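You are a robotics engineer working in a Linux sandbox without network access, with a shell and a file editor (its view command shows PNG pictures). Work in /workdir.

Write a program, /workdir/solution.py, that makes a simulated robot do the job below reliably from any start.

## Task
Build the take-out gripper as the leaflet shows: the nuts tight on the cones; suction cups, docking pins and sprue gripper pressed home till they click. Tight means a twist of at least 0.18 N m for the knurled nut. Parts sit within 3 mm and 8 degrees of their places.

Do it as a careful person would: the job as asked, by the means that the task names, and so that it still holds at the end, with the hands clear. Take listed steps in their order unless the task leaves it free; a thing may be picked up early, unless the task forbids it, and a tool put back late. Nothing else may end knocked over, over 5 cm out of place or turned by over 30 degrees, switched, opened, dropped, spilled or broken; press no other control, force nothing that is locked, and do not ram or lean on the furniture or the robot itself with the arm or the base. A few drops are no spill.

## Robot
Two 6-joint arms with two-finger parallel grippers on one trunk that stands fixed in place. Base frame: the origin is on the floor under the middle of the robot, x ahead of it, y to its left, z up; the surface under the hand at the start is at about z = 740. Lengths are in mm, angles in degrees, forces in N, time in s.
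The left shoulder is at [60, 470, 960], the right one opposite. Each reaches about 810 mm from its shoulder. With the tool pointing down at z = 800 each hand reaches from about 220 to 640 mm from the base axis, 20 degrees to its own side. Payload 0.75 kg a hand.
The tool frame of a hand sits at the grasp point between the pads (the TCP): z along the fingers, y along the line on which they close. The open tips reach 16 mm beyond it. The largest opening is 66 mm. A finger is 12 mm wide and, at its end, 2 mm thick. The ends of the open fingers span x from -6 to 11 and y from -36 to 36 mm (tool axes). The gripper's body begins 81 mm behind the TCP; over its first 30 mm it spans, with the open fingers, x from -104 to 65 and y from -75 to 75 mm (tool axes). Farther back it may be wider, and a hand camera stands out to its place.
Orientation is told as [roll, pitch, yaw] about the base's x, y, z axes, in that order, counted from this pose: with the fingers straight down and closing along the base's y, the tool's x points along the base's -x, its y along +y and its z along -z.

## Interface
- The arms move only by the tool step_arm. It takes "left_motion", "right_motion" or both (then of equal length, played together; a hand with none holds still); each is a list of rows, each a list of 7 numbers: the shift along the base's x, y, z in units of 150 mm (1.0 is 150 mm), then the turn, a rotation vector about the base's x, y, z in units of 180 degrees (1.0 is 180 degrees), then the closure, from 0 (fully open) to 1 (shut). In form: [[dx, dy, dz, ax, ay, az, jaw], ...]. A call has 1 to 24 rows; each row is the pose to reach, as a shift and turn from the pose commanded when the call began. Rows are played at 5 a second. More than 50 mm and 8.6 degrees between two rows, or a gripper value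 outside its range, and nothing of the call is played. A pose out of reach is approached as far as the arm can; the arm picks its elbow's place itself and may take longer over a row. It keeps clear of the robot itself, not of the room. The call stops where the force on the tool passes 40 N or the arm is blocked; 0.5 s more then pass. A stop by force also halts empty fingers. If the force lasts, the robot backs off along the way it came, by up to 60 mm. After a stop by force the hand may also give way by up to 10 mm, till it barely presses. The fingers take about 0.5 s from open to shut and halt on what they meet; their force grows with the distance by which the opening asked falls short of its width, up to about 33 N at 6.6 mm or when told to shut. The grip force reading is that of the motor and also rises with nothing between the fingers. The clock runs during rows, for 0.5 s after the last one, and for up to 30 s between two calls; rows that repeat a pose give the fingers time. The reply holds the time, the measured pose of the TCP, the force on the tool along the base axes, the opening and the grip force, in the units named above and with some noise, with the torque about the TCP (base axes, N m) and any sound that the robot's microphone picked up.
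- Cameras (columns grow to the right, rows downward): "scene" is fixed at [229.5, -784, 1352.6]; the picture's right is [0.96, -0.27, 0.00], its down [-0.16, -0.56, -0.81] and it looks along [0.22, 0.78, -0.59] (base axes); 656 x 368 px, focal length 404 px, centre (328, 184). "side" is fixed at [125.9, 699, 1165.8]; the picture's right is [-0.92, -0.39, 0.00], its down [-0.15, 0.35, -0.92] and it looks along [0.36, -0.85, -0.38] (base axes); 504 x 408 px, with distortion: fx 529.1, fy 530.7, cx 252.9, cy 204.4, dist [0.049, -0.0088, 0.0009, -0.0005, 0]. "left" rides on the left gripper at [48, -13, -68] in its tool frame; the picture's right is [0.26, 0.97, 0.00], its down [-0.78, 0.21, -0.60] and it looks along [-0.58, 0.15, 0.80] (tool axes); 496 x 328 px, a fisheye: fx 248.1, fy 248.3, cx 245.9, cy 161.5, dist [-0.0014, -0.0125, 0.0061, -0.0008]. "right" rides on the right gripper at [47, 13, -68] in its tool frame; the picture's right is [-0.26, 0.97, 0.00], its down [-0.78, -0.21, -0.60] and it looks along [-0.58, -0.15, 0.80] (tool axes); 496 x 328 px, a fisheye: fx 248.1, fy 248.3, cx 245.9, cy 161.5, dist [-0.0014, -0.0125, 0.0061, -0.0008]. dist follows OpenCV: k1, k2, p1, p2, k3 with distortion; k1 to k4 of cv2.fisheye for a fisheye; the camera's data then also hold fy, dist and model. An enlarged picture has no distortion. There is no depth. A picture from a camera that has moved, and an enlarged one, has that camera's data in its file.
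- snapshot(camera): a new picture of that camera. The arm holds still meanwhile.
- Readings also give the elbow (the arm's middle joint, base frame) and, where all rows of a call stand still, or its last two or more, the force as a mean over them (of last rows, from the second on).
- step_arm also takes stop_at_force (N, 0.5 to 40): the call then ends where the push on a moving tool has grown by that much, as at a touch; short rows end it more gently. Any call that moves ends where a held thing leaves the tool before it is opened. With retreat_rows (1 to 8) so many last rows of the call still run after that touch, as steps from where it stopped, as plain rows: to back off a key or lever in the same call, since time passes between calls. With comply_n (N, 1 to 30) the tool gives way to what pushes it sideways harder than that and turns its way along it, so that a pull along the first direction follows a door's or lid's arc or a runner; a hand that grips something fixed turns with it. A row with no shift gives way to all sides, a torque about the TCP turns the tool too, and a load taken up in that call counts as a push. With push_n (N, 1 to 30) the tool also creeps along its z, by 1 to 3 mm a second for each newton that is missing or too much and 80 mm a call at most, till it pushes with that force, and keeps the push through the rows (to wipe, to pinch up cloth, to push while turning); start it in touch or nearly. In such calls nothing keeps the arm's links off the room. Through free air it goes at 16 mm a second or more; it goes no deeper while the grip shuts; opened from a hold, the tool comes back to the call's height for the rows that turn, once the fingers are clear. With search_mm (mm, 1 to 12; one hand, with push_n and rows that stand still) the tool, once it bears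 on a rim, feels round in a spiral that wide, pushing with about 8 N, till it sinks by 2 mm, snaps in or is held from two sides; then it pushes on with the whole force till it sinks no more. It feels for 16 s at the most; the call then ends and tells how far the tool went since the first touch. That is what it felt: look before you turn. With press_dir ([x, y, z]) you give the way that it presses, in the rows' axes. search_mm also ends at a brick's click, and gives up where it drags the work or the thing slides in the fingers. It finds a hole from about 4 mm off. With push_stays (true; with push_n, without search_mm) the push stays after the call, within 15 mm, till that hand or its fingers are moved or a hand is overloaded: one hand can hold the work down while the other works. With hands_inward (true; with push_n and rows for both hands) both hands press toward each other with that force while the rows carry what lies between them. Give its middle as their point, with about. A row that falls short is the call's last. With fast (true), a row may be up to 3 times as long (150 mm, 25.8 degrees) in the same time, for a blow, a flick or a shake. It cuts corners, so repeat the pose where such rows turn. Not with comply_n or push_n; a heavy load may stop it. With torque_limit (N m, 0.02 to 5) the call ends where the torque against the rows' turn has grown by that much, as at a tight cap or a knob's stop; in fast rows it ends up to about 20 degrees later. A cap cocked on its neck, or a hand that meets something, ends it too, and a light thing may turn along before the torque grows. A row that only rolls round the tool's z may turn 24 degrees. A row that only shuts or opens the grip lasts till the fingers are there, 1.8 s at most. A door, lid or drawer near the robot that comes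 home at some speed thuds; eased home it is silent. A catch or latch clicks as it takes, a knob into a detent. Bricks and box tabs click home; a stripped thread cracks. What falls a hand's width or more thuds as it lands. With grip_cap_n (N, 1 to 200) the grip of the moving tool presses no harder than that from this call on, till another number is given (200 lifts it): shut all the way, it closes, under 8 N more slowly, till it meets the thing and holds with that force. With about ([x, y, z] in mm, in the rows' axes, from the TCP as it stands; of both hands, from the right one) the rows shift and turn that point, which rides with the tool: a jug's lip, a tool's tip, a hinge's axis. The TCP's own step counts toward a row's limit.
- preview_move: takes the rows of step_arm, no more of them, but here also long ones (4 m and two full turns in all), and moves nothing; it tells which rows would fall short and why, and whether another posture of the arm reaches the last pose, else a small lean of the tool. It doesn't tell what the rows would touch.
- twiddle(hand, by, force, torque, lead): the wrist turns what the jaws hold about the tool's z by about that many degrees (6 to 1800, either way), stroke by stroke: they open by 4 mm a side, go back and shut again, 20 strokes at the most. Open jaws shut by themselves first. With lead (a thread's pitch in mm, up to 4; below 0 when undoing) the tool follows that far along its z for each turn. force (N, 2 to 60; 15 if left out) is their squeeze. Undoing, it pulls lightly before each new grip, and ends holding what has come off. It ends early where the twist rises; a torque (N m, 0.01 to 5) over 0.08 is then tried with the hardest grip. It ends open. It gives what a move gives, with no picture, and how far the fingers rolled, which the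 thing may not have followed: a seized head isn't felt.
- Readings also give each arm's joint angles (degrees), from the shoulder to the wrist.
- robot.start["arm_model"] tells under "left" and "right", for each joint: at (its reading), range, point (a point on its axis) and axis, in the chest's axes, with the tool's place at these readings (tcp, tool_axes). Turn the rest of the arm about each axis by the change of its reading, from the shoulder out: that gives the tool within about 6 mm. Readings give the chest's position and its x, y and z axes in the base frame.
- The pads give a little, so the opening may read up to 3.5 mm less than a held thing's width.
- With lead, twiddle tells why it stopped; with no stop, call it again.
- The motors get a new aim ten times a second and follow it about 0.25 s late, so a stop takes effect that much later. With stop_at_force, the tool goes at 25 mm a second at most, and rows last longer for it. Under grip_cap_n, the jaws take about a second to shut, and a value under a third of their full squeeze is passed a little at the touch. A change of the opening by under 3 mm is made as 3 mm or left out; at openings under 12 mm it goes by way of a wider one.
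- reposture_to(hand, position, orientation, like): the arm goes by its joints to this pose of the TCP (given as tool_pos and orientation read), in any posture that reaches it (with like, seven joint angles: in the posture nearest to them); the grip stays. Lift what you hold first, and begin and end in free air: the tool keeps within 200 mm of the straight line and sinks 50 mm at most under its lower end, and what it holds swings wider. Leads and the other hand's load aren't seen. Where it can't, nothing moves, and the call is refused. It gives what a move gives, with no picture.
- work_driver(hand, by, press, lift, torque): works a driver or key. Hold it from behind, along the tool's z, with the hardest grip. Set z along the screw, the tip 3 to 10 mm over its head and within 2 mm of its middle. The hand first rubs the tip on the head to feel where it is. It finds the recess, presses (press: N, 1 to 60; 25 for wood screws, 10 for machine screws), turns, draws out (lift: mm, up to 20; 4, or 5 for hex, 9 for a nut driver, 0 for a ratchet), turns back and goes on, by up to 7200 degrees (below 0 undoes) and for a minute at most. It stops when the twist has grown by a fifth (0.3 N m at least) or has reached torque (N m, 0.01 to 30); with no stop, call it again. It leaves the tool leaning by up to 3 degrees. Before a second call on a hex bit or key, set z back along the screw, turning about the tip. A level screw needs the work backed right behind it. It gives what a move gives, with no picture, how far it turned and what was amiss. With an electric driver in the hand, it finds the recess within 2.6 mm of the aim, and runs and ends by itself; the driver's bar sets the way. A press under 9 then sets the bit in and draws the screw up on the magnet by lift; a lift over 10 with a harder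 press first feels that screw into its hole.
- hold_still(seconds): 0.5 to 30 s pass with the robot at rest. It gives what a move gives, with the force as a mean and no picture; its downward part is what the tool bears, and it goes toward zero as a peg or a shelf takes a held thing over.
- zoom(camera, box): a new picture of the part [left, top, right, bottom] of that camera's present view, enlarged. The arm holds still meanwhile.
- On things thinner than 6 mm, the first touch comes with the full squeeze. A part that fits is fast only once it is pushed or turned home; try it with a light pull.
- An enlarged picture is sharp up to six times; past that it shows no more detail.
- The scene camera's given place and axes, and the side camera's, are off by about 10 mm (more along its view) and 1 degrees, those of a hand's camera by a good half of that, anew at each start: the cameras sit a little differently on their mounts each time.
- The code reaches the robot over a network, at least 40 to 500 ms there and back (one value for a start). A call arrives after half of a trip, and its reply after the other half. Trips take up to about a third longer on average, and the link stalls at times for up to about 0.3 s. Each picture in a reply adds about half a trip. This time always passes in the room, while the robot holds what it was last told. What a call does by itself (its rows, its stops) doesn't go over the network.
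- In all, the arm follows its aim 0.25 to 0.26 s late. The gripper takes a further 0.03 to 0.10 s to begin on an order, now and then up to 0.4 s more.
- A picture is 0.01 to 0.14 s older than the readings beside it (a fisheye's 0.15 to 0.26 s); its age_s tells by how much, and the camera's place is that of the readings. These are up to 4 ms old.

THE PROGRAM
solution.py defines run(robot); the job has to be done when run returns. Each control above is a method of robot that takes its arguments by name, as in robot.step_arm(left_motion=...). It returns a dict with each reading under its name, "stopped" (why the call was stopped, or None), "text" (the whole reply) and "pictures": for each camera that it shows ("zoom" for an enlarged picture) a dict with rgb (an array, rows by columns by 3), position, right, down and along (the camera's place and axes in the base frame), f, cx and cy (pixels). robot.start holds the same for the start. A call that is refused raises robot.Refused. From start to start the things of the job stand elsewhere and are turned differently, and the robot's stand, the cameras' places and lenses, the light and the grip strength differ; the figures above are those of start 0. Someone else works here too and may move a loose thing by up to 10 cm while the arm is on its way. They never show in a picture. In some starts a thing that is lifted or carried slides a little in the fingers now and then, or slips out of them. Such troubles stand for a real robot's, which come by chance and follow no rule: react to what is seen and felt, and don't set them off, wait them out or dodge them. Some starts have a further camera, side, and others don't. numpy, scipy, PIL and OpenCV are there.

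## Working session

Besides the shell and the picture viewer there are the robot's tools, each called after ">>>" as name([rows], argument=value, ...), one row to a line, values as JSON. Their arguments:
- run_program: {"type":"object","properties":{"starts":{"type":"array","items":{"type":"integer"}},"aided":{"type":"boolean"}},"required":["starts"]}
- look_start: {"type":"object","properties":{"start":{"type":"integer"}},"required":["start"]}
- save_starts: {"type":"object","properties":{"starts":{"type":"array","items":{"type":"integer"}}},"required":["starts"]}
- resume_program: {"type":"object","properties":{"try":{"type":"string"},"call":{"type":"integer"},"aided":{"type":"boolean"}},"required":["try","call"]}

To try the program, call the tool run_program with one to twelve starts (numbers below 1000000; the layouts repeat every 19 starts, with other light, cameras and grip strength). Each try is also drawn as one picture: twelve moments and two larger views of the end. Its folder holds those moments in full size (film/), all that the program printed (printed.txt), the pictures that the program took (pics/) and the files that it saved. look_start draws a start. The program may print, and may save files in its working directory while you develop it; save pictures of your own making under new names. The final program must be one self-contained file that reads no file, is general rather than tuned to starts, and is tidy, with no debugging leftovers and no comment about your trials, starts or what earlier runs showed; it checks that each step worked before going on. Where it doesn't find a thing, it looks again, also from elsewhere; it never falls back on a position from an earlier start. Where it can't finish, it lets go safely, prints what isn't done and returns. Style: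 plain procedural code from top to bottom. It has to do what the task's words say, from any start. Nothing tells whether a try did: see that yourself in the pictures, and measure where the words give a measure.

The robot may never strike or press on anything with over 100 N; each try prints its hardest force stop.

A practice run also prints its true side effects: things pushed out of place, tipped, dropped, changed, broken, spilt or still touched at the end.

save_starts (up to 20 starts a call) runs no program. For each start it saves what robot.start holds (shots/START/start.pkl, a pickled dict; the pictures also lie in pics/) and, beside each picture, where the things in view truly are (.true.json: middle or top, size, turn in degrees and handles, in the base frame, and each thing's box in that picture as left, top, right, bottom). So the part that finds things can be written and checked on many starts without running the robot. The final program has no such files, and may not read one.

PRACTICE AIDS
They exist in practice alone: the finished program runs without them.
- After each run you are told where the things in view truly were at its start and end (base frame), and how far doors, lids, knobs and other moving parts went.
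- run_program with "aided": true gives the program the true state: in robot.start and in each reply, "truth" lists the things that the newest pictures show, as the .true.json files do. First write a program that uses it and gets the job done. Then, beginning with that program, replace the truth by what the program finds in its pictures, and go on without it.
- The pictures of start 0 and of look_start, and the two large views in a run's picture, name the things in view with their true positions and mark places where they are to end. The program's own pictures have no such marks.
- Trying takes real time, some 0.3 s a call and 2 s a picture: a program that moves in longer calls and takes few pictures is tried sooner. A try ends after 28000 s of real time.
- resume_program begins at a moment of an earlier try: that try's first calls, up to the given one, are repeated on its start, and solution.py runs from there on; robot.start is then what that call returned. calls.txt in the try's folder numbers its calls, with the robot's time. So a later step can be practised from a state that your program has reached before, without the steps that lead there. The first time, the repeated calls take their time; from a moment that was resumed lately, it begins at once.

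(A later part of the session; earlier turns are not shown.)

```bash
cd /workdir && ls && wc -l src/*.py && cat build.py && cat src/a.py
```

```text
build.py
det.pkl
hard.py
hard2.py
hard3.py
lay.py
lib.py
mont.py
off.py
old
p0.py
pics
runs
shots
sim0.py
sim1.py
solution.py
src
start0
t1.py
t2.py
t3.py
t4.py
v
  321 src/a.py
  271 src/b.py
  232 src/b2.py
  144 src/c.py
  232 src/d.py
   54 src/dev.py
  388 src/e.py
  104 src/f.py
   20 src/x1.py
   35 src/x2.py
   34 src/x3.py
   84 src/xlib.py
 1919 total
import sys,zlib,base64
parts=[a for a in sys.argv[1:] if not a.endswith('.pkl')]
s=''.join(open(f'/workdir/src/{p}.py').read() for p in parts)
for a in sys.argv[1:]:
    if a.endswith('.pkl'): s+='\nBLOB=%r\n'%base64.b64encode(zlib.compress(open(a,'rb').read()))
open('/workdir/solution.py','w').write(s)
"""Builds the take-out gripper: cones, knurled nuts, sprue gripper, suction cups, docking pins.

Lengths are in mm and angles in radians.  Poses are true poses in the base frame: the arms'
readings are corrected by a model that is fitted to pictures of the base plate as the work goes on.
"""
from types import SimpleNamespace

import cv2
import numpy as np
from scipy.optimize import linear_sum_assignment
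from scipy.spatial.transform import Rotation

rad = np.radians
UP = np.array([0.0, 0.0, 1.0])
HANDS = ("left", "right")

# The arms.
SHOULDER = {"left": np.array([60.0, 470.0, 960.0]), "right": np.array([60.0, -470.0, 960.0])}
UPPER_ARM, FOREARM, HAND_LENGTH, ELBOW_BEND = 305.94, 300.0, 199.7, np.arctan2(60, 300)
REACH, UTMOST_REACH = 593.0, 599.0
JOINT_LOW = rad([-170, -95, 15, -150, 12, -168])
JOINT_HIGH = rad([170, 70, 170, 150, 118, 168])
PLAY = rad([0.25, 0.70, 0.48, 0.25, 0.22, 0.35])      # how far friction lets each joint trail its command
DEAD_BAND = rad([0.025, 0.025, 0.03, 0.08, 0.06, 0.15])
STIFFNESS = np.array([90.0, 260.0, 230.0, 25.0, 80.0, 10.0])      # N m per radian
FULL_OPENING = 66.0

# Spread of the error model: joint offsets, sag, camera mount (shift, turn), shoulder shift.
ARM_SPREAD = np.r_[[rad(2.5)] * 6, [rad(0.1)] * 2, [6.0] * 3, [rad(0.7)] * 3, [3.0] * 3]

W = SimpleNamespace()       # all that is known about the robot and the work


class Trouble(Exception):
    """A step did not work."""


# ---------------------------------------------------------------- geometry

def unit(v):
    return v / np.maximum(np.linalg.norm(v, axis=-1, keepdims=True), 1e-9)


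def norm(v):
    return float(np.linalg.norm(v))


def turn(vector):
    return cv2.Rodrigues(np.asarray(vector, float))[0]


def turn_vector(R):
    return Rotation.from_matrix(R).as_rotvec()


def about_z(a):
    c, s = np.cos(a), np.sin(a)
    return np.array([[c, -s, 0], [s, c, 0], [0, 0, 1.0]])


def about_y(a):
    c, s = np.cos(a), np.sin(a)
    return np.array([[c, 0, s], [0, 1.0, 0], [-s, 0, c]])


def wrap(a, period=2 * np.pi):
    return (a + period / 2) % period - period / 2


def bearing(hand, p):
    """Compass direction of a point as seen from a shoulder."""
    return np.arctan2(p[1] - SHOULDER[hand][1], p[0] - SHOULDER[hand][0])


def attitude(heading, tilt, flip=0):
    """Tool axes with the fingers leaning by tilt toward heading and closing along a level line."""
    return about_z(heading) @ about_y(np.pi - tilt) @ about_z(np.pi * flip)


# ---------------------------------------------------------------- kinematics

def chain(hand, q):
    """Tool pose, and the axis and a point of every joint."""
    R1 = about_z(q[0])
    R3 = R1 @ about_y(q[1] + q[2])
    R4 = R3 @ about_z(q[3])
    R = R4 @ about_y(q[4]) @ about_z(q[5])
    shoulder = SHOULDER[hand]
    elbow = shoulder + UPPER_ARM * (R1 @ about_y(q[1] + ELBOW_BEND))[:, 2]
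    wrist = elbow + FOREARM * R3[:, 2]
    axes = np.array([UP, R1[:, 1], R1[:, 1], R3[:, 2], R4[:, 1], R[:, 2]])
    return wrist + HAND_LENGTH * R[:, 2], R, axes, np.array([shoulder, shoulder, elbow, wrist, wrist, wrist])


def forward(hand, q):
    return chain(hand, q)[:2]


def stretch(hand, p, R):
    """The distance from shoulder to wrist.  This and what follows take single poses or stacks of them."""
    return np.linalg.norm(p - HAND_LENGTH * R[..., 2] - SHOULDER[hand], axis=-1)


def inverse(hand, p, R):
    x, y, z = (p - HAND_LENGTH * R[..., 2] - SHOULDER[hand]).T
    d = np.minimum(stretch(hand, p, R), UPPER_ARM + FOREARM - 1e-3)
    heading, slope = np.arctan2(y, x), np.arctan2(np.hypot(x, y), z)
    spare = UPPER_ARM ** 2 - FOREARM ** 2
    upper = slope - np.arccos(np.clip((d * d + spare) / (2 * UPPER_ARM * d), -1, 1))
    lower = slope + np.arccos(np.clip((d * d - spare) / (2 * FOREARM * d), -1, 1))
    c, s, cl, sl = np.cos(heading), np.sin(heading), np.cos(lower), np.sin(lower)
    M = np.einsum("ij...,...jk->ik...", [[c * cl, s * cl, -sl], [-s, c, 0 * c], [c * sl, s * sl, cl]], R)
    return np.array([heading, upper - ELBOW_BEND, lower - upper + ELBOW_BEND, np.arctan2(M[1, 2], M[0, 2]),
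                     np.arccos(np.clip(M[2, 2], -1, 1)), np.arctan2(M[2, 1], -M[2, 0])]).T


def weight_torques(q):
    """Rough torque of the arm's own weight on shoulder and elbow, N m."""
    q = q.T
    upper, lower = q[1] + ELBOW_BEND, q[1] + q[2]
    hand = np.sin(lower) * np.cos(q[4]) + np.cos(lower) * np.sin(q[4]) * np.cos(q[3])
    elbow = 4.3 * np.sin(lower) + 0.9 * hand
    return np.array([6.9 * np.sin(upper) + elbow, elbow]).T


def joint_errors(hand, q):
    model = W.arm[hand].model
    error = model[:6] + 0 * q
    error[..., 1:3] += model[6:8] * weight_torques(q)
    return error


def joints_for(hand, p, R):
    """The readings at which the tool truly has this pose."""
    q = inverse(hand, p - W.arm[hand].model[14:17], R)
    return q - joint_errors(hand, q)


def reachable(hand, p, R, reach=REACH):
    q = joints_for(hand, p, R)
    return (stretch(hand, p - W.arm[hand].model[14:17], R) < reach) & ((q > JOINT_LOW) & (q < JOINT_HIGH)).all(-1)


def true_pose(hand, q=None):
    q = W.arm[hand].q if q is None else q
    p, R = forward(hand, q + joint_errors(hand, q))
    return p + W.arm[hand].model[14:17], R


def true_camera(hand, q):
    arm = W.arm[hand]
    p, R = true_pose(hand, q)
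    return p + R @ (arm.mount_p + arm.model[8:11]), R @ turn(arm.model[11:14]) @ arm.mount_R


# ---------------------------------------------------------------- moving

def read_pose(reply, hand):
    R = Rotation.from_euler("xyz", reply[hand + "_orientation"], degrees=True).as_matrix()
    return np.array(reply[hand + "_tool_pos"], float), R @ np.diag([-1.0, 1.0, -1.0])


def note_reply(reply):
    W.reply = reply
    for hand in HANDS:
        arm = W.arm[hand]
        arm.q = inverse(hand, *read_pose(reply, hand))
        arm.gap = reply[hand + "_finger_gap"]
        if arm.held:
            p, R = true_pose(hand)
            arm.held.foot, arm.held.R = p + R @ arm.grip.foot, R @ arm.grip.R
    W.clicked = W.clicked or any(line.startswith("heard") and "snap" in line for line in reply.get("text", "").split("\n"))


def rows_along(hand, commands, fast):
    """Poses along a line of joint commands, close enough together to be rows."""
    poses = []
    for q0, q1 in zip(commands, commands[1:]):
        for n in range(1, 200):
            part = [forward(hand, q0 + (q1 - q0) * k / n) for k in range(n + 1)]
            if all(norm(a[0] - b[0]) < 46 and np.trace(a[1] @ b[1].T) > 1 + 2 * np.cos(rad(24 if fast else 8.3))
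                   for a, b in zip(part, part[1:])):
                break
        poses += part[1:]
    return poses


def play_poses(hand, poses, origin, **options):
    arm = W.arm[hand]
    rows = [[float(x) for x in (*((p - origin[0]) / 150), *(turn_vector(R @ origin[1].T) / np.pi), arm.jaw)]
            for p, R in poses]
    note_reply(W.robot.step_arm(**{hand + "_motion": rows}, **options))
    return W.reply


def learn_friction(arm, before, way):
    """Each joint rests at its command less a bias and, against the way it came, its play; track both."""
    swept = np.abs(arm.q - before)
    arm.doubt[:, 0, 0] += (0.015 * swept[:3].sum() + rad(0.03)) ** 2
    arm.doubt[:, 1, 1] += rad(0.015) ** 2
    lag = arm.command - arm.q
    for j in range(6):
        h = np.array([1.0, way[j]])
        surprise = lag[j] - h @ arm.friction[j]
        if way[j] and (swept[j] > rad(0.1) or surprise * way[j] > rad(0.15)):
            noise = rad(0.2 if swept[j] > rad(4) else 0.09) ** 2
            gain = arm.doubt[j] @ h / (h @ arm.doubt[j] @ h + noise)
            arm.friction[j] += gain * surprise
            arm.doubt[j] -= np.outer(gain, h @ arm.doubt[j])
    arm.friction[:, 1] = np.clip(arm.friction[:, 1], 0.4 * PLAY, 2 * PLAY)


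def resync(arm):
    """After a stop the commanded pose is the measured one."""
    arm.command, arm.push = arm.q.copy(), 0.0
    arm.doubt[:, 0, 0] += rad(0.2) ** 2


def give_under_push(hand, q):
    """How far the joints give for each newton with which the tool pushes straight down."""
    p, _, axes, pivots = chain(hand, q)
    return -np.cross(axes, p - pivots)[:, 2] / 1000 / STIFFNESS


def drive(hand, path, rest=0, free=True, push=0.0, **options):
    """Take the joints' readings along a path, leading each joint by its friction and by a downward push."""
    arm = W.arm[hand]
    before, q, way, commands = arm.q, arm.q, np.zeros(6), [arm.command]
    plain = arm.command - arm.push * give_under_push(hand, arm.q)
    for target, force in zip(path, np.linspace(arm.push, push, len(path) + 1)[1:]):
        moving = np.abs(target - q) > DEAD_BAND
        way, q = np.where(moving, np.sign(target - q), way), np.where(moving, target, q)
        plain = np.where(moving, q + arm.friction[:, 0] + way * arm.friction[:, 1], plain)
        commands.append(plain + force * give_under_push(hand, q))
    poses = rows_along(hand, commands, options.get("fast"))
    poses += poses[-1:] * rest
    origin = forward(hand, arm.command)
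    for first in range(0, len(poses), 24):
        reply = play_poses(hand, poses[first:first + 24], origin, **options)
        if reply["stopped"] or "out of reach" in reply["text"]:
            resync(arm)
            raise Trouble(f"the {hand} hand was stopped: {reply['stopped'] or 'out of reach'}")
        origin = poses[first:first + 24][-1]
    arm.command, arm.push = commands[-1], push
    if free:
        learn_friction(arm, before, way)


def straight(hand, p, R, step=25.0):
    """Joint readings along the straight line from where the tool is to a pose."""
    p0, R0 = true_pose(hand)
    swing = turn_vector(R @ R0.T)
    n = int(max(norm(p - p0) / step, norm(swing) / rad(6))) + 1
    return [joints_for(hand, p0 + (p - p0) * k / n, turn(swing * k / n) @ R0) for k in range(1, n + 1)]


def glide(hand, p, R, step=25.0, **options):
    drive(hand, straight(hand, p, R, step), **options)


def settle(hand, p, R, tolerance=0.5, tries=4):
    """Correct the tool's pose till it is within the tolerance."""
    for _ in range(tries):
        here, axes = true_pose(hand)
        if norm(here - p) < tolerance and norm(turn_vector(axes @ R.T)) < rad(0.8):
            break
        drive(hand, [joints_for(hand, p, R)], rest=1)


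def aim(hand, p, R, point, tolerance=0.45, tries=5):
    """Bring a point of the tool over its place by small turns of the wrist, whose play matters least."""
    for _ in range(tries):
        q = W.arm[hand].q.copy()
        here, axes = true_pose(hand)
        miss = (p + R @ point - here - axes @ point)[:2]
        if norm(miss) < tolerance:
            return
        _, _, joints, pivots = chain(hand, q)
        J = np.cross(joints, here + axes @ point - pivots)[:, :2].T
        step = np.linalg.solve(J[:, 3:5].T @ J[:, 3:5] + 100 * np.eye(2), J[:, 3:5].T @ miss)
        q[3:5] += step
        if norm(turn_vector(true_pose(hand, q)[1] @ R.T)[:2]) > rad(1.2):
            q = joints_for(hand, p, R)
        drive(hand, [q], rest=1)


def order_opening(hand, opening):
    """The fingers go to this opening during the next move."""
    W.arm[hand].jaw = float(np.clip(1 - opening / FULL_OPENING, 0, 1))


def set_opening(hand, opening):
    order_opening(hand, opening)
    pose = forward(hand, W.arm[hand].command)
    if play_poses(hand, [pose] * 3, pose)["stopped"]:
        resync(W.arm[hand])


def take_over(hand):
    """Make the pose that the arm is commanded to hold equal to the one that it reports."""
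    arm = W.arm[hand]
    p, R = forward(hand, arm.q)
    angles = Rotation.from_matrix(R @ np.diag([-1.0, 1.0, -1.0])).as_euler("xyz", degrees=True)
    arm.command = arm.q.copy()
    note_reply(W.robot.reposture_to(hand=hand, position=p.tolist(), orientation=angles.tolist(),
                                    like=W.reply[hand + "_joint angles"]))


def begin(robot):
    W.robot, W.arm, W.sightings, W.parts, W.places, W.clicked = robot, {}, [], [], list_places(), False
    W.plate, W.leaflet = np.array([455.0, 0.0, PLATE_Z, 0.0]), np.array([800.0, 0.0, 0.0])
    for hand in HANDS:
        p, R = read_pose(robot.start, hand)
        picture = robot.start["pictures"][hand]
        W.arm[hand] = SimpleNamespace(model=np.zeros(len(ARM_SPREAD)), command=inverse(hand, p, R), push=0.0,
                                      jaw=0.0, held=None, grip=None, friction=np.column_stack([0 * PLAY, PLAY]),
                                      doubt=np.array([np.diag([rad(0.5), 0.25 * play]) ** 2 for play in PLAY]),
                                      mount_p=R.T @ (picture["position"] - p), mount_R=R.T @ picture_axes(picture))
    note_reply(robot.start)
    for hand in HANDS:
        take_over(hand)
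```

```bash
cd /workdir && cat src/b.py src/b2.py
```

```text
# ---------------------------------------------------------------- pictures

WIDE = (70.0, 0.0, 420.0, 250.0)

# The base plate, measured from the middle of its top face.
TABLE_Z, PLATE_Z = 740.0, 790.0
PLATE_HALF = np.array([67.5, 120.0])
STUDS = [np.array([x, y, 0.0]) for x in (42.0, -42.0) for y in (43.5, -43.5)]
STUD_HEIGHT, TIP_FOOT, TIP_RADIUS = 56.25, 42.0, 3.45
HOLES, HOLE_RADIUS = [np.array([0.0, y, 0.0]) for y in (-100.0, 0.0, 100.0)], 5.25
PLATE_SPREAD = np.array([100.0, 100.0, 2.0, rad(4)])


def picture_axes(picture):
    U, _, V = np.linalg.svd(np.column_stack([picture["right"], picture["down"], picture["along"]]))
    return U @ V


def ramp(x, low, high):
    return np.clip((x - low) / (high - low), 0, 1).astype(np.float32)


def table_colour(rgb):
    x = rgb[::4, ::4].reshape(-1, 3) + 1.0
    u, v = np.log(x[:, 0] / x[:, 1]), np.log(x[:, 1] / x[:, 2])
    brown = (u > 0.12) & (u < 0.55) & (v > 0.12) & (v < 0.55) & (x[:, 0] > 50)
    return np.median(x[brown], 0) if brown.sum() > 150 else np.array([160.0, 120.0, 88.0])


def make_view(hand, picture):
    """A picture with its camera's pose and, for each material, how much every pixel looks like it."""
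    arm = W.arm[hand]
    R = picture_axes(picture) @ arm.mount_R.T
    q = inverse(hand, picture["position"] - R @ arm.mount_p, R)
    rgb = picture["rgb"].astype(np.float32)
    table = table_colour(rgb)
    soft = cv2.GaussianBlur(rgb, (0, 0), 0.8) + 6
    u = np.log(soft[..., 0] / soft[..., 1]) - np.log(table[0] / table[1])
    v = np.log(soft[..., 1] / soft[..., 2]) - np.log(table[1] / table[2])
    light = soft.mean(2) / table.mean()
    looks = {"plate": ramp(u + v, 0, -0.55) * ramp(light, 0.35, 0.75) * ramp(u + v, -1.15, -0.9),
             "gold": ramp(v, -0.15, 0.45) * ramp(u, 0.35, 0.15) * ramp(u, -0.4, -0.25),
             "white": ramp(u + v, -0.05, -0.4) * ramp(light, 0.4, 0.75) * ramp(u + v, -1.0, -0.75),
             "red": ramp(u, 0.1, 0.6) * ramp(v, 0.35, 0.15),
             "blue": ramp(u, -0.3, -0.75) * ramp(v, -0.35, -0.6),
             "green": ramp(u, -0.3, -0.75) * ramp(v, -0.25, -0.05),
             "table": ramp(np.hypot(u, v), 0.3, 0.18),
             "any": np.full(u.shape, 0.6, np.float32)}
    black = (light < 0.45) & (np.abs(u + 0.22) < 0.25) & (np.abs(v + 0.25) < 0.25)
    fingers = cv2.morphologyEx(black.astype(np.uint8), cv2.MORPH_OPEN, np.ones((13, 13)))
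    p, R = true_camera(hand, q)
    return SimpleNamespace(hand=hand, q=q, p=p, R=R, f=picture["f"], rgb=rgb, looks=looks, light=light, hidden=None,
                           centre=np.array([picture["cx"], picture["cy"]]) - 0.5, picture=picture,
                           free=cv2.dilate(fingers, np.ones((7, 7))) == 0)


def look(hand):
    return make_view(hand, W.robot.zoom(camera=hand, box=list(WIDE))["pictures"]["zoom"])


def project(view, X):
    d = (X - view.p) @ view.R
    return d[..., :2] / np.maximum(d[..., 2:], 1.0) * view.f + view.centre, d[..., 2]


def in_picture(view, uv, depth, border=3):
    height, width = view.light.shape
    return (depth > 20) & (uv > border).all(-1) & (uv < [width - 1 - border, height - 1 - border]).all(-1)


def sample(image, uv):
    uv = uv.astype(np.float32)
    return cv2.remap(image, uv[..., 0], uv[..., 1], cv2.INTER_LINEAR, borderMode=cv2.BORDER_REPLICATE)


def step_down(F):
    return (F[:, 2:-14] + F[:, 4:-12] + F[:, 6:-10] - F[:, 10:-6] - F[:, 12:-4] - F[:, 14:-2]) / 3


def find_edges(view, uv, normal, material, reach, fringe):
    """How far along its normal the edge of the material lies from each point, and how clear it is.

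    A shiny part mirrors its surroundings in a fringe of so many pixels; there any sharp edge counts.
    """
    t = np.arange(-reach - 4 - fringe, reach + 4.01, 0.5)
    points = uv[:, None] + normal[:, None] * t[None, :, None]
    F = np.zeros(points.shape[:2], np.float32)
    for name in set(material):
        F[material == name] = sample(view.looks[name], points[material == name])
    drop, t = step_down(F), t[8:-8]
    if fringe:
        colour = np.log(sample(view.rgb, points) + 12)
        sharp = np.linalg.norm(colour[:, 5:-11] + colour[:, 7:-9] - colour[:, 9:-7] - colour[:, 11:-5], axis=2)
        behind = np.max([np.roll(F, k, 1) for k in range(2 * fringe + 1)], 0)[:, 6:-10]
        drop = 0.4 * np.maximum(drop, 0) + 0.6 * np.tanh(sharp / 0.5) * behind * (1 - 0.6 * F[:, 14:-2])
        drop, t = drop[:, 2 * fringe:], t[2 * fringe:]
    best = np.argmax(drop * (1 - 0.4 * (t / reach) ** 2), 1)
    near = np.arange(-3, 3.01, 0.5)
    C = sample(view.rgb, uv[:, None] + normal[:, None] * (t[best][:, None] + near)[..., None])
    contrast = unit(C[:, :3].mean(1) - C[:, -3:].mean(1))
    weight = np.maximum(-np.einsum("ntc,nc->nt", np.diff(C, axis=1), contrast), 0) ** 2 + 1e-6
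    return t[best] + (weight * (near[1:] - 0.25)).sum(1) / weight.sum(1), drop[np.arange(len(uv)), best]


def measure_edges(view, X, tangent, outward, material, reach, fringe=0):
    """Compare the edges of a model with the picture; the Jacobian is that of a shift of each point."""
    uv, depth = project(view, X)
    seen = in_picture(view, uv, depth)
    seen[seen] = view.free[uv[seen, 1].astype(int), uv[seen, 0].astype(int)]
    if seen.sum() < 8:
        return None
    X, uv, depth = X[seen], uv[seen], depth[seen]
    normal = unit(project(view, X + 0.1 * tangent[seen])[0] - uv)[:, ::-1] * [1, -1]
    normal *= np.sign(((project(view, X + 0.1 * outward[seen])[0] - uv) * normal).sum(1))[:, None]
    offset, strength = find_edges(view, uv, normal, material[seen], reach, fringe)
    J = np.column_stack([normal, -((uv - view.centre) * normal).sum(1) / view.f]) * (view.f / depth)[:, None]
    return SimpleNamespace(X=X, uv=uv, offset=offset, strength=strength, J=J @ view.R.T)


def robust_step(edges, J, reach, prior, so_far):
    """One step of a fit to edges, of which some may be false."""
    step, spread = np.zeros(J.shape[1]), max(0.6, reach / 4)
    for k in range(8):
        miss = (edges.offset - J @ step) / (spread * (3 if k < 2 else 1))
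        weight = ramp(edges.strength, 0.08, 0.28) / (1 + miss ** 2) ** 2 / spread ** 2
        edges.information = J.T @ (J * weight[:, None])
        step = np.linalg.solve(edges.information + prior, J.T @ (weight * edges.offset) - prior @ so_far)
    edges.good = (np.abs(edges.offset - J @ step) < 1.2) & (edges.strength > 0.15)
    return step


def circle(centre, radius, n, R=np.eye(3)):
    a = np.arange(n) * 2 * np.pi / n
    outward = np.outer(np.cos(a), R[:, 0]) + np.outer(np.sin(a), R[:, 1])
    return centre + radius * outward, np.cross(R[:, 2], outward), outward


def frustum_outline(eye, foot, R, z0, r0, z1, r1, n=24):
    """Points, tangents and outward directions along the outline of a frustum."""
    axis, slope, pieces = R[:, 2], (r0 - r1) / (z1 - z0), []
    for z, r, sign in ((z0, r0, -1), (z1, r1, 1)):
        X, tangent, outward = circle(foot + z * axis, r, n, R)
        face_seen = (eye - X) @ axis * sign > 0
        rim = face_seen != (((eye - X) * (outward + slope * axis)).sum(1) > 0)
        pieces.append((X[rim], tangent[rim], np.where(face_seen[rim, None], outward[rim], sign * axis)))
    e = (eye - foot - z0 * axis) @ R
    cosine = (r0 - slope * e[2]) / max(np.hypot(e[0], e[1]), 1e-6)
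    if abs(cosine) < 0.97:
        m = max(1, int((z1 - z0) / 1.5))
        for sign in (1, -1):
            a = np.arctan2(e[1], e[0]) + sign * np.arccos(cosine)
            outward = R @ [np.cos(a), np.sin(a), 0]
            low, high = foot + z0 * axis + r0 * outward, foot + z1 * axis + r1 * outward
            pieces.append((low + np.outer((np.arange(m) + 0.5) / m, high - low),
                           np.tile(unit(high - low), (m, 1)), np.tile(outward, (m, 1))))
    return [np.vstack(x) for x in zip(*pieces)]


# ---------------------------------------------------------------- the plate, and the arms' errors

def on_plate(point):
    return W.plate[:3] + about_z(W.plate[3]) @ point


def plate_edges(eye):
    """The plate's rim, its holes and the brass tips of its studs."""
    R, pieces = about_z(W.plate[3]), []
    corners = [on_plate(np.r_[PLATE_HALF * s, 0]) for s in ((1, 1), (-1, 1), (-1, -1), (1, -1))]
    for a, b in zip(corners, corners[1:] + corners[:1]):
        m, along = int(norm(b - a) / 4), unit(b - a)
        pieces.append((a + np.outer((np.arange(m) + 0.5) / m, b - a), np.tile(along, (m, 1)),
                       np.tile(np.cross(along, UP), (m, 1)), ["plate"] * m))
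    for hole in HOLES:
        X, tangent, outward = circle(on_plate(hole), HOLE_RADIUS, 16)
        pieces.append((X, tangent, -outward, ["plate"] * 16))
    for stud in STUDS:
        foot, top = on_plate(stud), STUD_HEIGHT - 2
        X, tangent, outward = frustum_outline(eye, foot, R, TIP_FOOT + 1, TIP_RADIUS, top, TIP_RADIUS)
        keep = np.abs(tangent[:, 2]) > 0.5
        pieces.append((X[keep], tangent[keep], outward[keep], ["gold"] * keep.sum()))
        X, tangent, outward = frustum_outline(eye, foot, R, top, TIP_RADIUS, STUD_HEIGHT, TIP_RADIUS - 1.2, 16)
        keep = ((eye - X) * (X - foot))[:, :2].sum(1) < 0
        pieces.append((X[keep], tangent[keep], outward[keep], ["gold"] * keep.sum()))
    return [np.concatenate(x) for x in zip(*pieces)]


def fit_camera(view, reaches, shift, swing):
    """The view with its camera moved so that the plate falls on its picture."""
    fitted, x = SimpleNamespace(**vars(view)), np.zeros(6)
    prior = np.diag([shift ** -2] * 3 + [swing ** -2] * 3)
    for reach in reaches:
        edges = measure_edges(fitted, *plate_edges(fitted.p), reach)
        if edges is None:
            return None
        x += robust_step(edges, -np.column_stack([edges.J, np.cross(edges.X - fitted.p, edges.J)]), reach, prior, x)
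        fitted.p, fitted.R = view.p + x[:3], turn(x[3:]) @ view.R
    fitted.edges = edges
    return fitted


def search_plate(view, span):
    """Look for the plate's shape in a top view of the picture, then fit the camera to it."""
    def grid(half_x, half_y):
        return np.meshgrid(np.arange(-half_x, half_x + 1, 2.5), np.arange(-half_y, half_y + 1, 2.5), indexing="ij")

    gx, gy = grid(100 + span, 150 + span)
    uv, depth = project(view, W.plate[:3] + np.stack([gx, gy, 0 * gx], -1))
    top = sample((view.looks["plate"] * 2 - 1) * view.free, uv) * in_picture(view, uv, depth)
    tx, ty = grid(100, 150)
    guesses = []
    for yaw in rad([-8, -4, 0, 4, 8]):
        for scale in (0.9, 1.0, 1.1):
            local = np.stack([tx, ty, 0 * tx], -1) @ about_z(yaw + W.plate[3]) / scale
            outside = (np.abs(local[..., :2]) - PLATE_HALF).max(-1)
            shape = np.select([outside < -18, outside < 0, outside < 18], [0.3, 1.0, -1.0]) / scale ** 2
            score = cv2.matchTemplate(top.astype(np.float32), shape.astype(np.float32), cv2.TM_CCORR)
            i, j = np.unravel_index(score.argmax(), score.shape)
            guesses.append((score[i, j], i * 2.5 - span, j * 2.5 - span, yaw, scale))
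    fits = []
    for _, dx, dy, yaw, scale in sorted(guesses, reverse=True)[:4]:
        moved = SimpleNamespace(**vars(view))
        moved.p = W.plate[:3] + about_z(-yaw) @ (view.p - W.plate[:3] - [dx, dy, 0]) / scale
        moved.R = about_z(-yaw) @ view.R
        fits.append(fit_camera(moved, (20, 14, 9, 6, 4, 3, 2), 30.0, rad(6)))
    return max(filter(None, fits), key=lambda fit: fit.edges.good.sum(), default=None)


def fit_models():
    """Fit both arms' error models and the plate's place to all sightings of the plate."""
    n = len(ARM_SPREAD)
    spread = np.r_[ARM_SPREAD, ARM_SPREAD, PLATE_SPREAD]
    for sweep in range(4):
        x = np.r_[W.arm["left"].model, W.arm["right"].model, W.plate]
        H = np.diag(spread ** -2)
        g = H @ (np.r_[np.zeros(2 * n), W.plate[:2], PLATE_Z, 0] - x)
        for seen in W.sightings:
            p, R = true_camera(seen.hand, seen.q)
            _, tool, axes, points = chain(seen.hand, seen.q + joint_errors(seen.hand, seen.q))
            joints = np.vstack([np.cross(axes, p - points).T, axes.T])
            zero, first = np.zeros((3, 3)), HANDS.index(seen.hand) * n
            J = np.zeros((6, 2 * n + 4))
            J[:, first:first + n] = np.hstack([joints, joints[:, 1:3] * weight_torques(seen.q),
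                                               np.block([[tool, zero, np.eye(3)], [zero, tool, zero]])])
            J[:3, -4:-1] = -np.eye(3)
            J[:, -1] = -np.r_[np.cross(UP, p - W.plate[:3]), UP]
            seen.miss = np.r_[on_plate(seen.p) - p, turn_vector(about_z(W.plate[3]) @ seen.R @ R.T)]
            weight = seen.weight / (1 + seen.miss @ seen.weight @ seen.miss / 25) ** (0.5 if sweep else 0)
            H, g = H + J.T @ weight @ J, g + J.T @ weight @ seen.miss
        x += np.linalg.solve(H, g)
        W.arm["left"].model, W.arm["right"].model, W.plate = x[:n], x[n:2 * n], x[2 * n:]
    W.covariance = np.linalg.inv(H)


def sight_plate(view, span=0):
    """Use the plate in a picture to improve the error model; gives the camera as fitted, or None."""
    clear = without(view, raised_parts(view))
    fitted = search_plate(clear, span) if span else fit_camera(clear, (7, 5, 3, 2), 4.0, rad(1.5))
    if fitted is None or fitted.edges.good.sum() < max(60, 0.4 * len(fitted.edges.good)):
        log('   no plate', fitted and (fitted.edges.good.sum(), len(fitted.edges.good)))  #D
        return None
    own = np.linalg.inv(fitted.edges.information + 1e-6 * np.eye(6)) * 4
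    back = about_z(-W.plate[3])
    seen = SimpleNamespace(hand=view.hand, q=view.q, p=back @ (fitted.p - W.plate[:3]), R=back @ fitted.R,
                           weight=np.linalg.inv(own + np.diag([0.3 ** 2] * 3 + [rad(0.08) ** 2] * 3)))
    W.sightings.append(seen)
    fit_models()
    view.p, view.R = true_camera(view.hand, view.q)
    log('   plate', fitted.edges.good.sum(), len(fitted.edges.good), seen.miss[:3], np.degrees(seen.miss[3:]))  #D
    return seen

# ---------------------------------------------------------------- the parts in pictures

# Outlines as (height, radius) from the foot up.
SHAPES = {"cone": [(0, 17), (10, 17), (22, 12)],
          "nut": [(0, 13), (14, 13)],
          "cup": [(0, 9), (13, 9), (13.01, 13), (17.5, 7.5), (26, 14)],
          "sprue": [(12, 11), (58, 11)],
          "pin": [(13, 8), (73, 8), (83, 4)]}
MATERIAL = {"cone": "white", "nut": "red", "cup": "blue", "sprue": "green", "pin": "gold"}
INNER_RIMS = {"cone": (5.2, 12.0)}
TABLE_AROUND = {"cone": 0.7, "nut": 0.7, "cup": 0.55, "sprue": 0.5, "pin": 0.0}
JAW_TOP, JAW_OFFSET, JAW_HALF = 81.0, 7.0, np.array([4.0, 2.5])
LEVEL = np.eye(3)
FIXED = 1e-4
RACK_FLOOR = 745.0


def middle_of(kind):
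    return np.array([0, 0, (SHAPES[kind][0][0] + SHAPES[kind][-1][0]) / 2])


def part_outline(kind, eye, foot, R):
    shape = SHAPES[kind]
    pieces = [frustum_outline(eye, foot, R, *a, *b, 48) for a, b in zip(shape, shape[1:]) if b[0] - a[0] > 0.1]
    X, tangent, outward = [np.vstack(x) for x in zip(*pieces)]
    beside = (X + 0.4 * outward - foot) @ R
    ray = beside[:, None] + unit((X - eye) @ R)[:, None] * np.arange(-40, 40.1, 0.7)[None, :, None]
    radius = np.interp(ray[..., 2], *zip(*shape), left=0, right=0)
    clear = (np.hypot(ray[..., 0], ray[..., 1]) >= radius).all(1)
    pieces = [(X[clear], tangent[clear], outward[clear], [MATERIAL[kind]] * clear.sum())]
    top = foot + shape[-1][0] * R[:, 2]
    if norm(eye - top) < 130 and unit(eye - top) @ R[:, 2] > 0.3:
        pieces += [(*circle(top, radius, 24, R), ["any"] * 24) for radius in INNER_RIMS.get(kind, ())]
    return [np.concatenate(x) for x in zip(*pieces)]


def fit_part(view, kind, foot, R, frame, spread, reach, pinched=None):
    """Fit a part's pose to its outline; spread tells how far it may shift and turn along the frame's axes.

    A cup that is pinched along some direction is oval; only what lies across that direction is used then.
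    """
    x, prior = np.zeros(6), np.diag(np.asarray(spread, float) ** -2)
    middle = middle_of(kind)
    fit = SimpleNamespace(kind=kind, foot=foot, R=R)
    scale = view.f / norm(foot + R @ middle - view.p)
    for reach in np.geomspace(max(reach * scale, 4), 2.5, 6):
        outline = part_outline(kind, view.p, fit.foot, fit.R)
        if kind == "cup" and pinched is not None:
            outline = [x[np.abs((outline[0] - fit.foot) @ pinched) < 6.5] for x in outline]
        edges = measure_edges(view, *outline, reach, int(3 * scale) + 1)
        if edges is None:
            return None
        lever = edges.X - fit.foot - fit.R @ middle
        x += robust_step(edges, np.hstack([edges.J @ frame, np.cross(lever, edges.J) @ frame]), reach, prior, x)
        fit.R = turn(frame @ x[3:]) @ R
        fit.foot = foot + R @ middle + frame @ x[:3] - fit.R @ middle
    fit.edges, fit.share, fit.scale = edges, edges.good.sum() / len(outline[0]), scale
    return fit


def paint_hull(view, mask, points):
    uv, depth = project(view, points)
    if depth.min() > 5:
        cv2.fillConvexPoly(mask, cv2.convexHull((uv * 8).round().clip(-1e5, 1e5).astype(np.int32)), 1, shift=3)


def silhouette(view, kind, foot, R):
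    mask = np.zeros(view.light.shape, np.uint8)
    rings = [circle(foot + z * R[:, 2], r, 16, R)[0] for z, r in SHAPES[kind]]
    for a, b in zip(rings, rings[1:]):
        paint_hull(view, mask, np.vstack([a, b]))
    return mask


def without(view, mask):
    return SimpleNamespace(**dict(vars(view), free=view.free & ~mask))


def raised_parts(view):
    """The pixels of the parts that are mounted or in a hand."""
    mask = np.zeros(view.light.shape, np.uint8)
    for part in W.parts:
        if not is_loose(part):
            mask |= silhouette(view, part.kind, part.foot, part.R)
    return cv2.dilate(mask, np.ones((7, 7))) > 0


def behind_plate(view):
    """The pixels in which the plate, or something raised, hides the table."""
    if view.hidden is None:
        mask = np.zeros(view.light.shape, np.uint8)
        for x in np.linspace(-1, 1, 5)[:-1]:
            for y in np.linspace(-1, 1, 7)[:-1]:
                paint_hull(view, mask, np.array([on_plate(np.r_[(PLATE_HALF + 1.5) * (x + dx, y + dy), z])
                                                 for dx in (0, 1 / 2) for dy in (0, 1 / 3) for z in (0, -13)]))
        for stud in STUDS:
            paint_hull(view, mask, np.vstack([circle(on_plate(stud + z * UP), 6.5, 8)[0] for z in (0, STUD_HEIGHT)]))
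        view.hidden = (mask > 0) | raised_parts(view)
    return view.hidden


def likeness(view, kind, foot, R):
    """The share of a part that could be seen, how much of that has its colour, and the same for a rim round it."""
    mask = silhouette(view, kind, foot, R)
    width = 2 * int(2.5 * view.f / norm(foot - view.p)) + 5
    rim = (cv2.dilate(mask, np.ones((width, width))) > cv2.dilate(mask, np.ones((3, 3)))) & view.free
    inside = (mask > 0) & view.free
    uv, depth = project(view, part_points(kind, foot, R))
    if inside.sum() < 15 or rim.sum() < 15:
        return SimpleNamespace(seen=0.0, inside=0.0, rim=0.0, table=0.0, bare=0.0)
    colour, table = view.looks[MATERIAL[kind]], view.looks["table"]
    return SimpleNamespace(seen=inside.sum() / mask.sum() * in_picture(view, uv, depth).mean(),
                           inside=colour[inside].mean(), rim=colour[rim].mean(),
                           table=table[rim].mean(), bare=table[inside].mean())


def table_view(view, kind):
    """The view without the pixels in which a loose part of this kind can't be made out."""
    return without(view, raised_parts(view) if kind == "sprue" else behind_plate(view))


def blobs(view, kind, floor):
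    """Where a part's middle would be, at its height over the floor, for each patch of its colour."""
    mask = ((view.looks[MATERIAL[kind]] > 0.5) & view.free).astype(np.uint8)
    count, _, stats, centres = cv2.connectedComponentsWithStats(cv2.morphologyEx(mask, cv2.MORPH_OPEN, np.ones((3, 3))))
    for area, centre in zip(stats[1:, cv2.CC_STAT_AREA], centres[1:]):
        ray = view.R @ np.r_[(centre - view.centre) / view.f, 1.0]
        if ray[2] < -0.4 * norm(ray):
            depth = (floor + middle_of(kind)[2] - view.p[2]) / ray[2]
            point = view.p + depth * ray
            if 100 < area * (depth / view.f) ** 2 / norm(ray) < 2600 and 180 < point[0] < 800 and abs(point[1]) < 620:
                yield point


def standing_part(view, kind, foot, reach):
    """The fit of a part that stands upright near this point, if there is one."""
    best = None
    for _ in range(3):
        fit = fit_part(view, kind, foot, LEVEL, LEVEL, [reach, reach, 0.3, FIXED, FIXED, FIXED], reach)
        if fit is None:
            break
        fit.like = likeness(view, kind, fit.foot, LEVEL)
        fit.quality = fit.share * fit.like.inside * min(fit.scale, 2.0)
        best = fit if best is None or fit.quality > best.quality else best
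        if norm(fit.foot - foot) < reach / 3:
            break
        foot = np.r_[fit.foot[:2], foot[2]]
    if best and best.share > 0.3 and best.like.seen > 0.45 and best.like.inside > 0.5 and best.like.rim < 0.3:
        return best
    return None


def is_loose(part):
    return part.place is None and not any(W.arm[hand].held is part for hand in HANDS)


def loose_parts(kind):
    return [part for part in W.parts if part.kind == kind and is_loose(part)]


def forget(part):
    W.parts[:] = [other for other in W.parts if other is not part]


def missing(kind):
    """How many parts of a kind are not accounted for."""
    return sum(place.kind == kind for place in W.places) - sum(part.kind == kind for part in W.parts)


def notice(view):
    """Bring the list of loose parts up to date with a picture."""
    for kind in SHAPES:
        if not loose_parts(kind) and missing(kind) <= 0:
            continue
        open_view, floor = table_view(view, kind), RACK_FLOOR if kind == "pin" else TABLE_Z
        for part in loose_parts(kind):
            like = likeness(open_view, kind, part.foot, part.R)
            if like.seen > 0.7 and like.inside < 0.1 and like.bare > 0.75:
                forget(part)
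        for point in blobs(open_view, kind, floor):
            fit = standing_part(open_view, kind, np.r_[point[:2], floor], 12)
            if fit is None or fit.like.table < TABLE_AROUND[kind] or leaflet_distance(fit.foot) < 5:
                continue
            fit.foot[2] = floor
            known = [part for part in loose_parts(kind) if norm(part.foot - fit.foot) < (35 if kind == "sprue" else 25)]
            if not known:
                W.parts.append(SimpleNamespace(kind=kind, foot=fit.foot, R=LEVEL, place=None, quality=fit.quality,
                                               setbacks=0, tight=False))
            elif fit.quality > min(known[0].quality, 0.7):
                known[0].foot, known[0].quality = fit.foot, fit.quality


def jaw_turn(view, foot):
    """By how much the upright sprue gripper is turned, and how clearly the tops of its jaws were seen."""
    side = np.linspace(-0.7, 0.7, 4)
    rim = np.array([(s, sign) for s in side for sign in (1, -1)] + [(sign, s) for s in side for sign in (1, -1)])
    outward = np.where(np.abs(rim) == 1, rim, 0)
    grey = cv2.GaussianBlur(np.log(view.light) * 0.5 + view.looks["white"], (0, 0), 0.7)
    shifts = np.array([(x, y, 0.0) for x in np.arange(-2.5, 2.6, 0.5) for y in np.arange(-2.5, 2.6, 0.5)])
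    scores, turns = [], rad(np.arange(-90, 90, 1.5))
    for angle in turns:
        sides = []
        for step in (-0.6, 0.6):
            flat = np.vstack([rim * JAW_HALF + step * outward + (0, y) for y in (JAW_OFFSET, -JAW_OFFSET)])
            X = foot + np.column_stack([flat, np.full(len(flat), JAW_TOP)]) @ about_z(angle).T
            sides.append(sample(grey, project(view, X + shifts[:, None])[0]))
        scores.append(np.tanh((sides[0] - sides[1]) / 0.2).mean(1).max())
    return turns[np.argmax(scores)], max(scores)


def find_leaflet(views):
    """Place the leaflet's front edge on the border of the bare table behind the plate."""
    def ground(xs, ys):
        gx, gy = np.meshgrid(np.arange(*xs, 3.0), np.arange(*ys, 3.0), indexing="ij")
        return np.stack([gx, gy, 0 * gx], -1)

    area = ground((40, 380), (-420, 420)) + [*W.plate[:2], TABLE_Z]
    bare = np.full(area.shape[:2], -2.0, np.float32)
    for view in views:
        uv, depth = project(view, area)
        seen = in_picture(view, uv, depth) & (sample((view.free & ~behind_plate(view)).astype(np.float32), uv) > 0.9)
        bare[seen] = np.maximum(bare, 2 * sample(cv2.blur(view.looks["table"], (5, 5)), uv) - 1)[seen]
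    bare[bare < -1] = 0
    patch, guesses = ground((-75, 120), (-270, 270)), []
    for yaw in rad(np.arange(-14, 14.1, 1)):
        x, y, _ = np.moveaxis(patch @ about_z(yaw), -1, 0)
        outside = np.maximum(-x, np.abs(y) - LEAFLET_HALF_WIDTH)
        shape = np.sign(outside) * (np.abs(outside) < 24) * (x < 70)
        score = cv2.matchTemplate(bare, shape.astype(np.float32), cv2.TM_CCORR)
        i, j = np.unravel_index(score.argmax(), score.shape)
        guesses.append((score[i, j], *(area[i, j] - patch[0, 0])[:2], yaw))
    W.leaflet = np.array(max(guesses)[1:]) - [LEAFLET_LIP, 0, 0]
```

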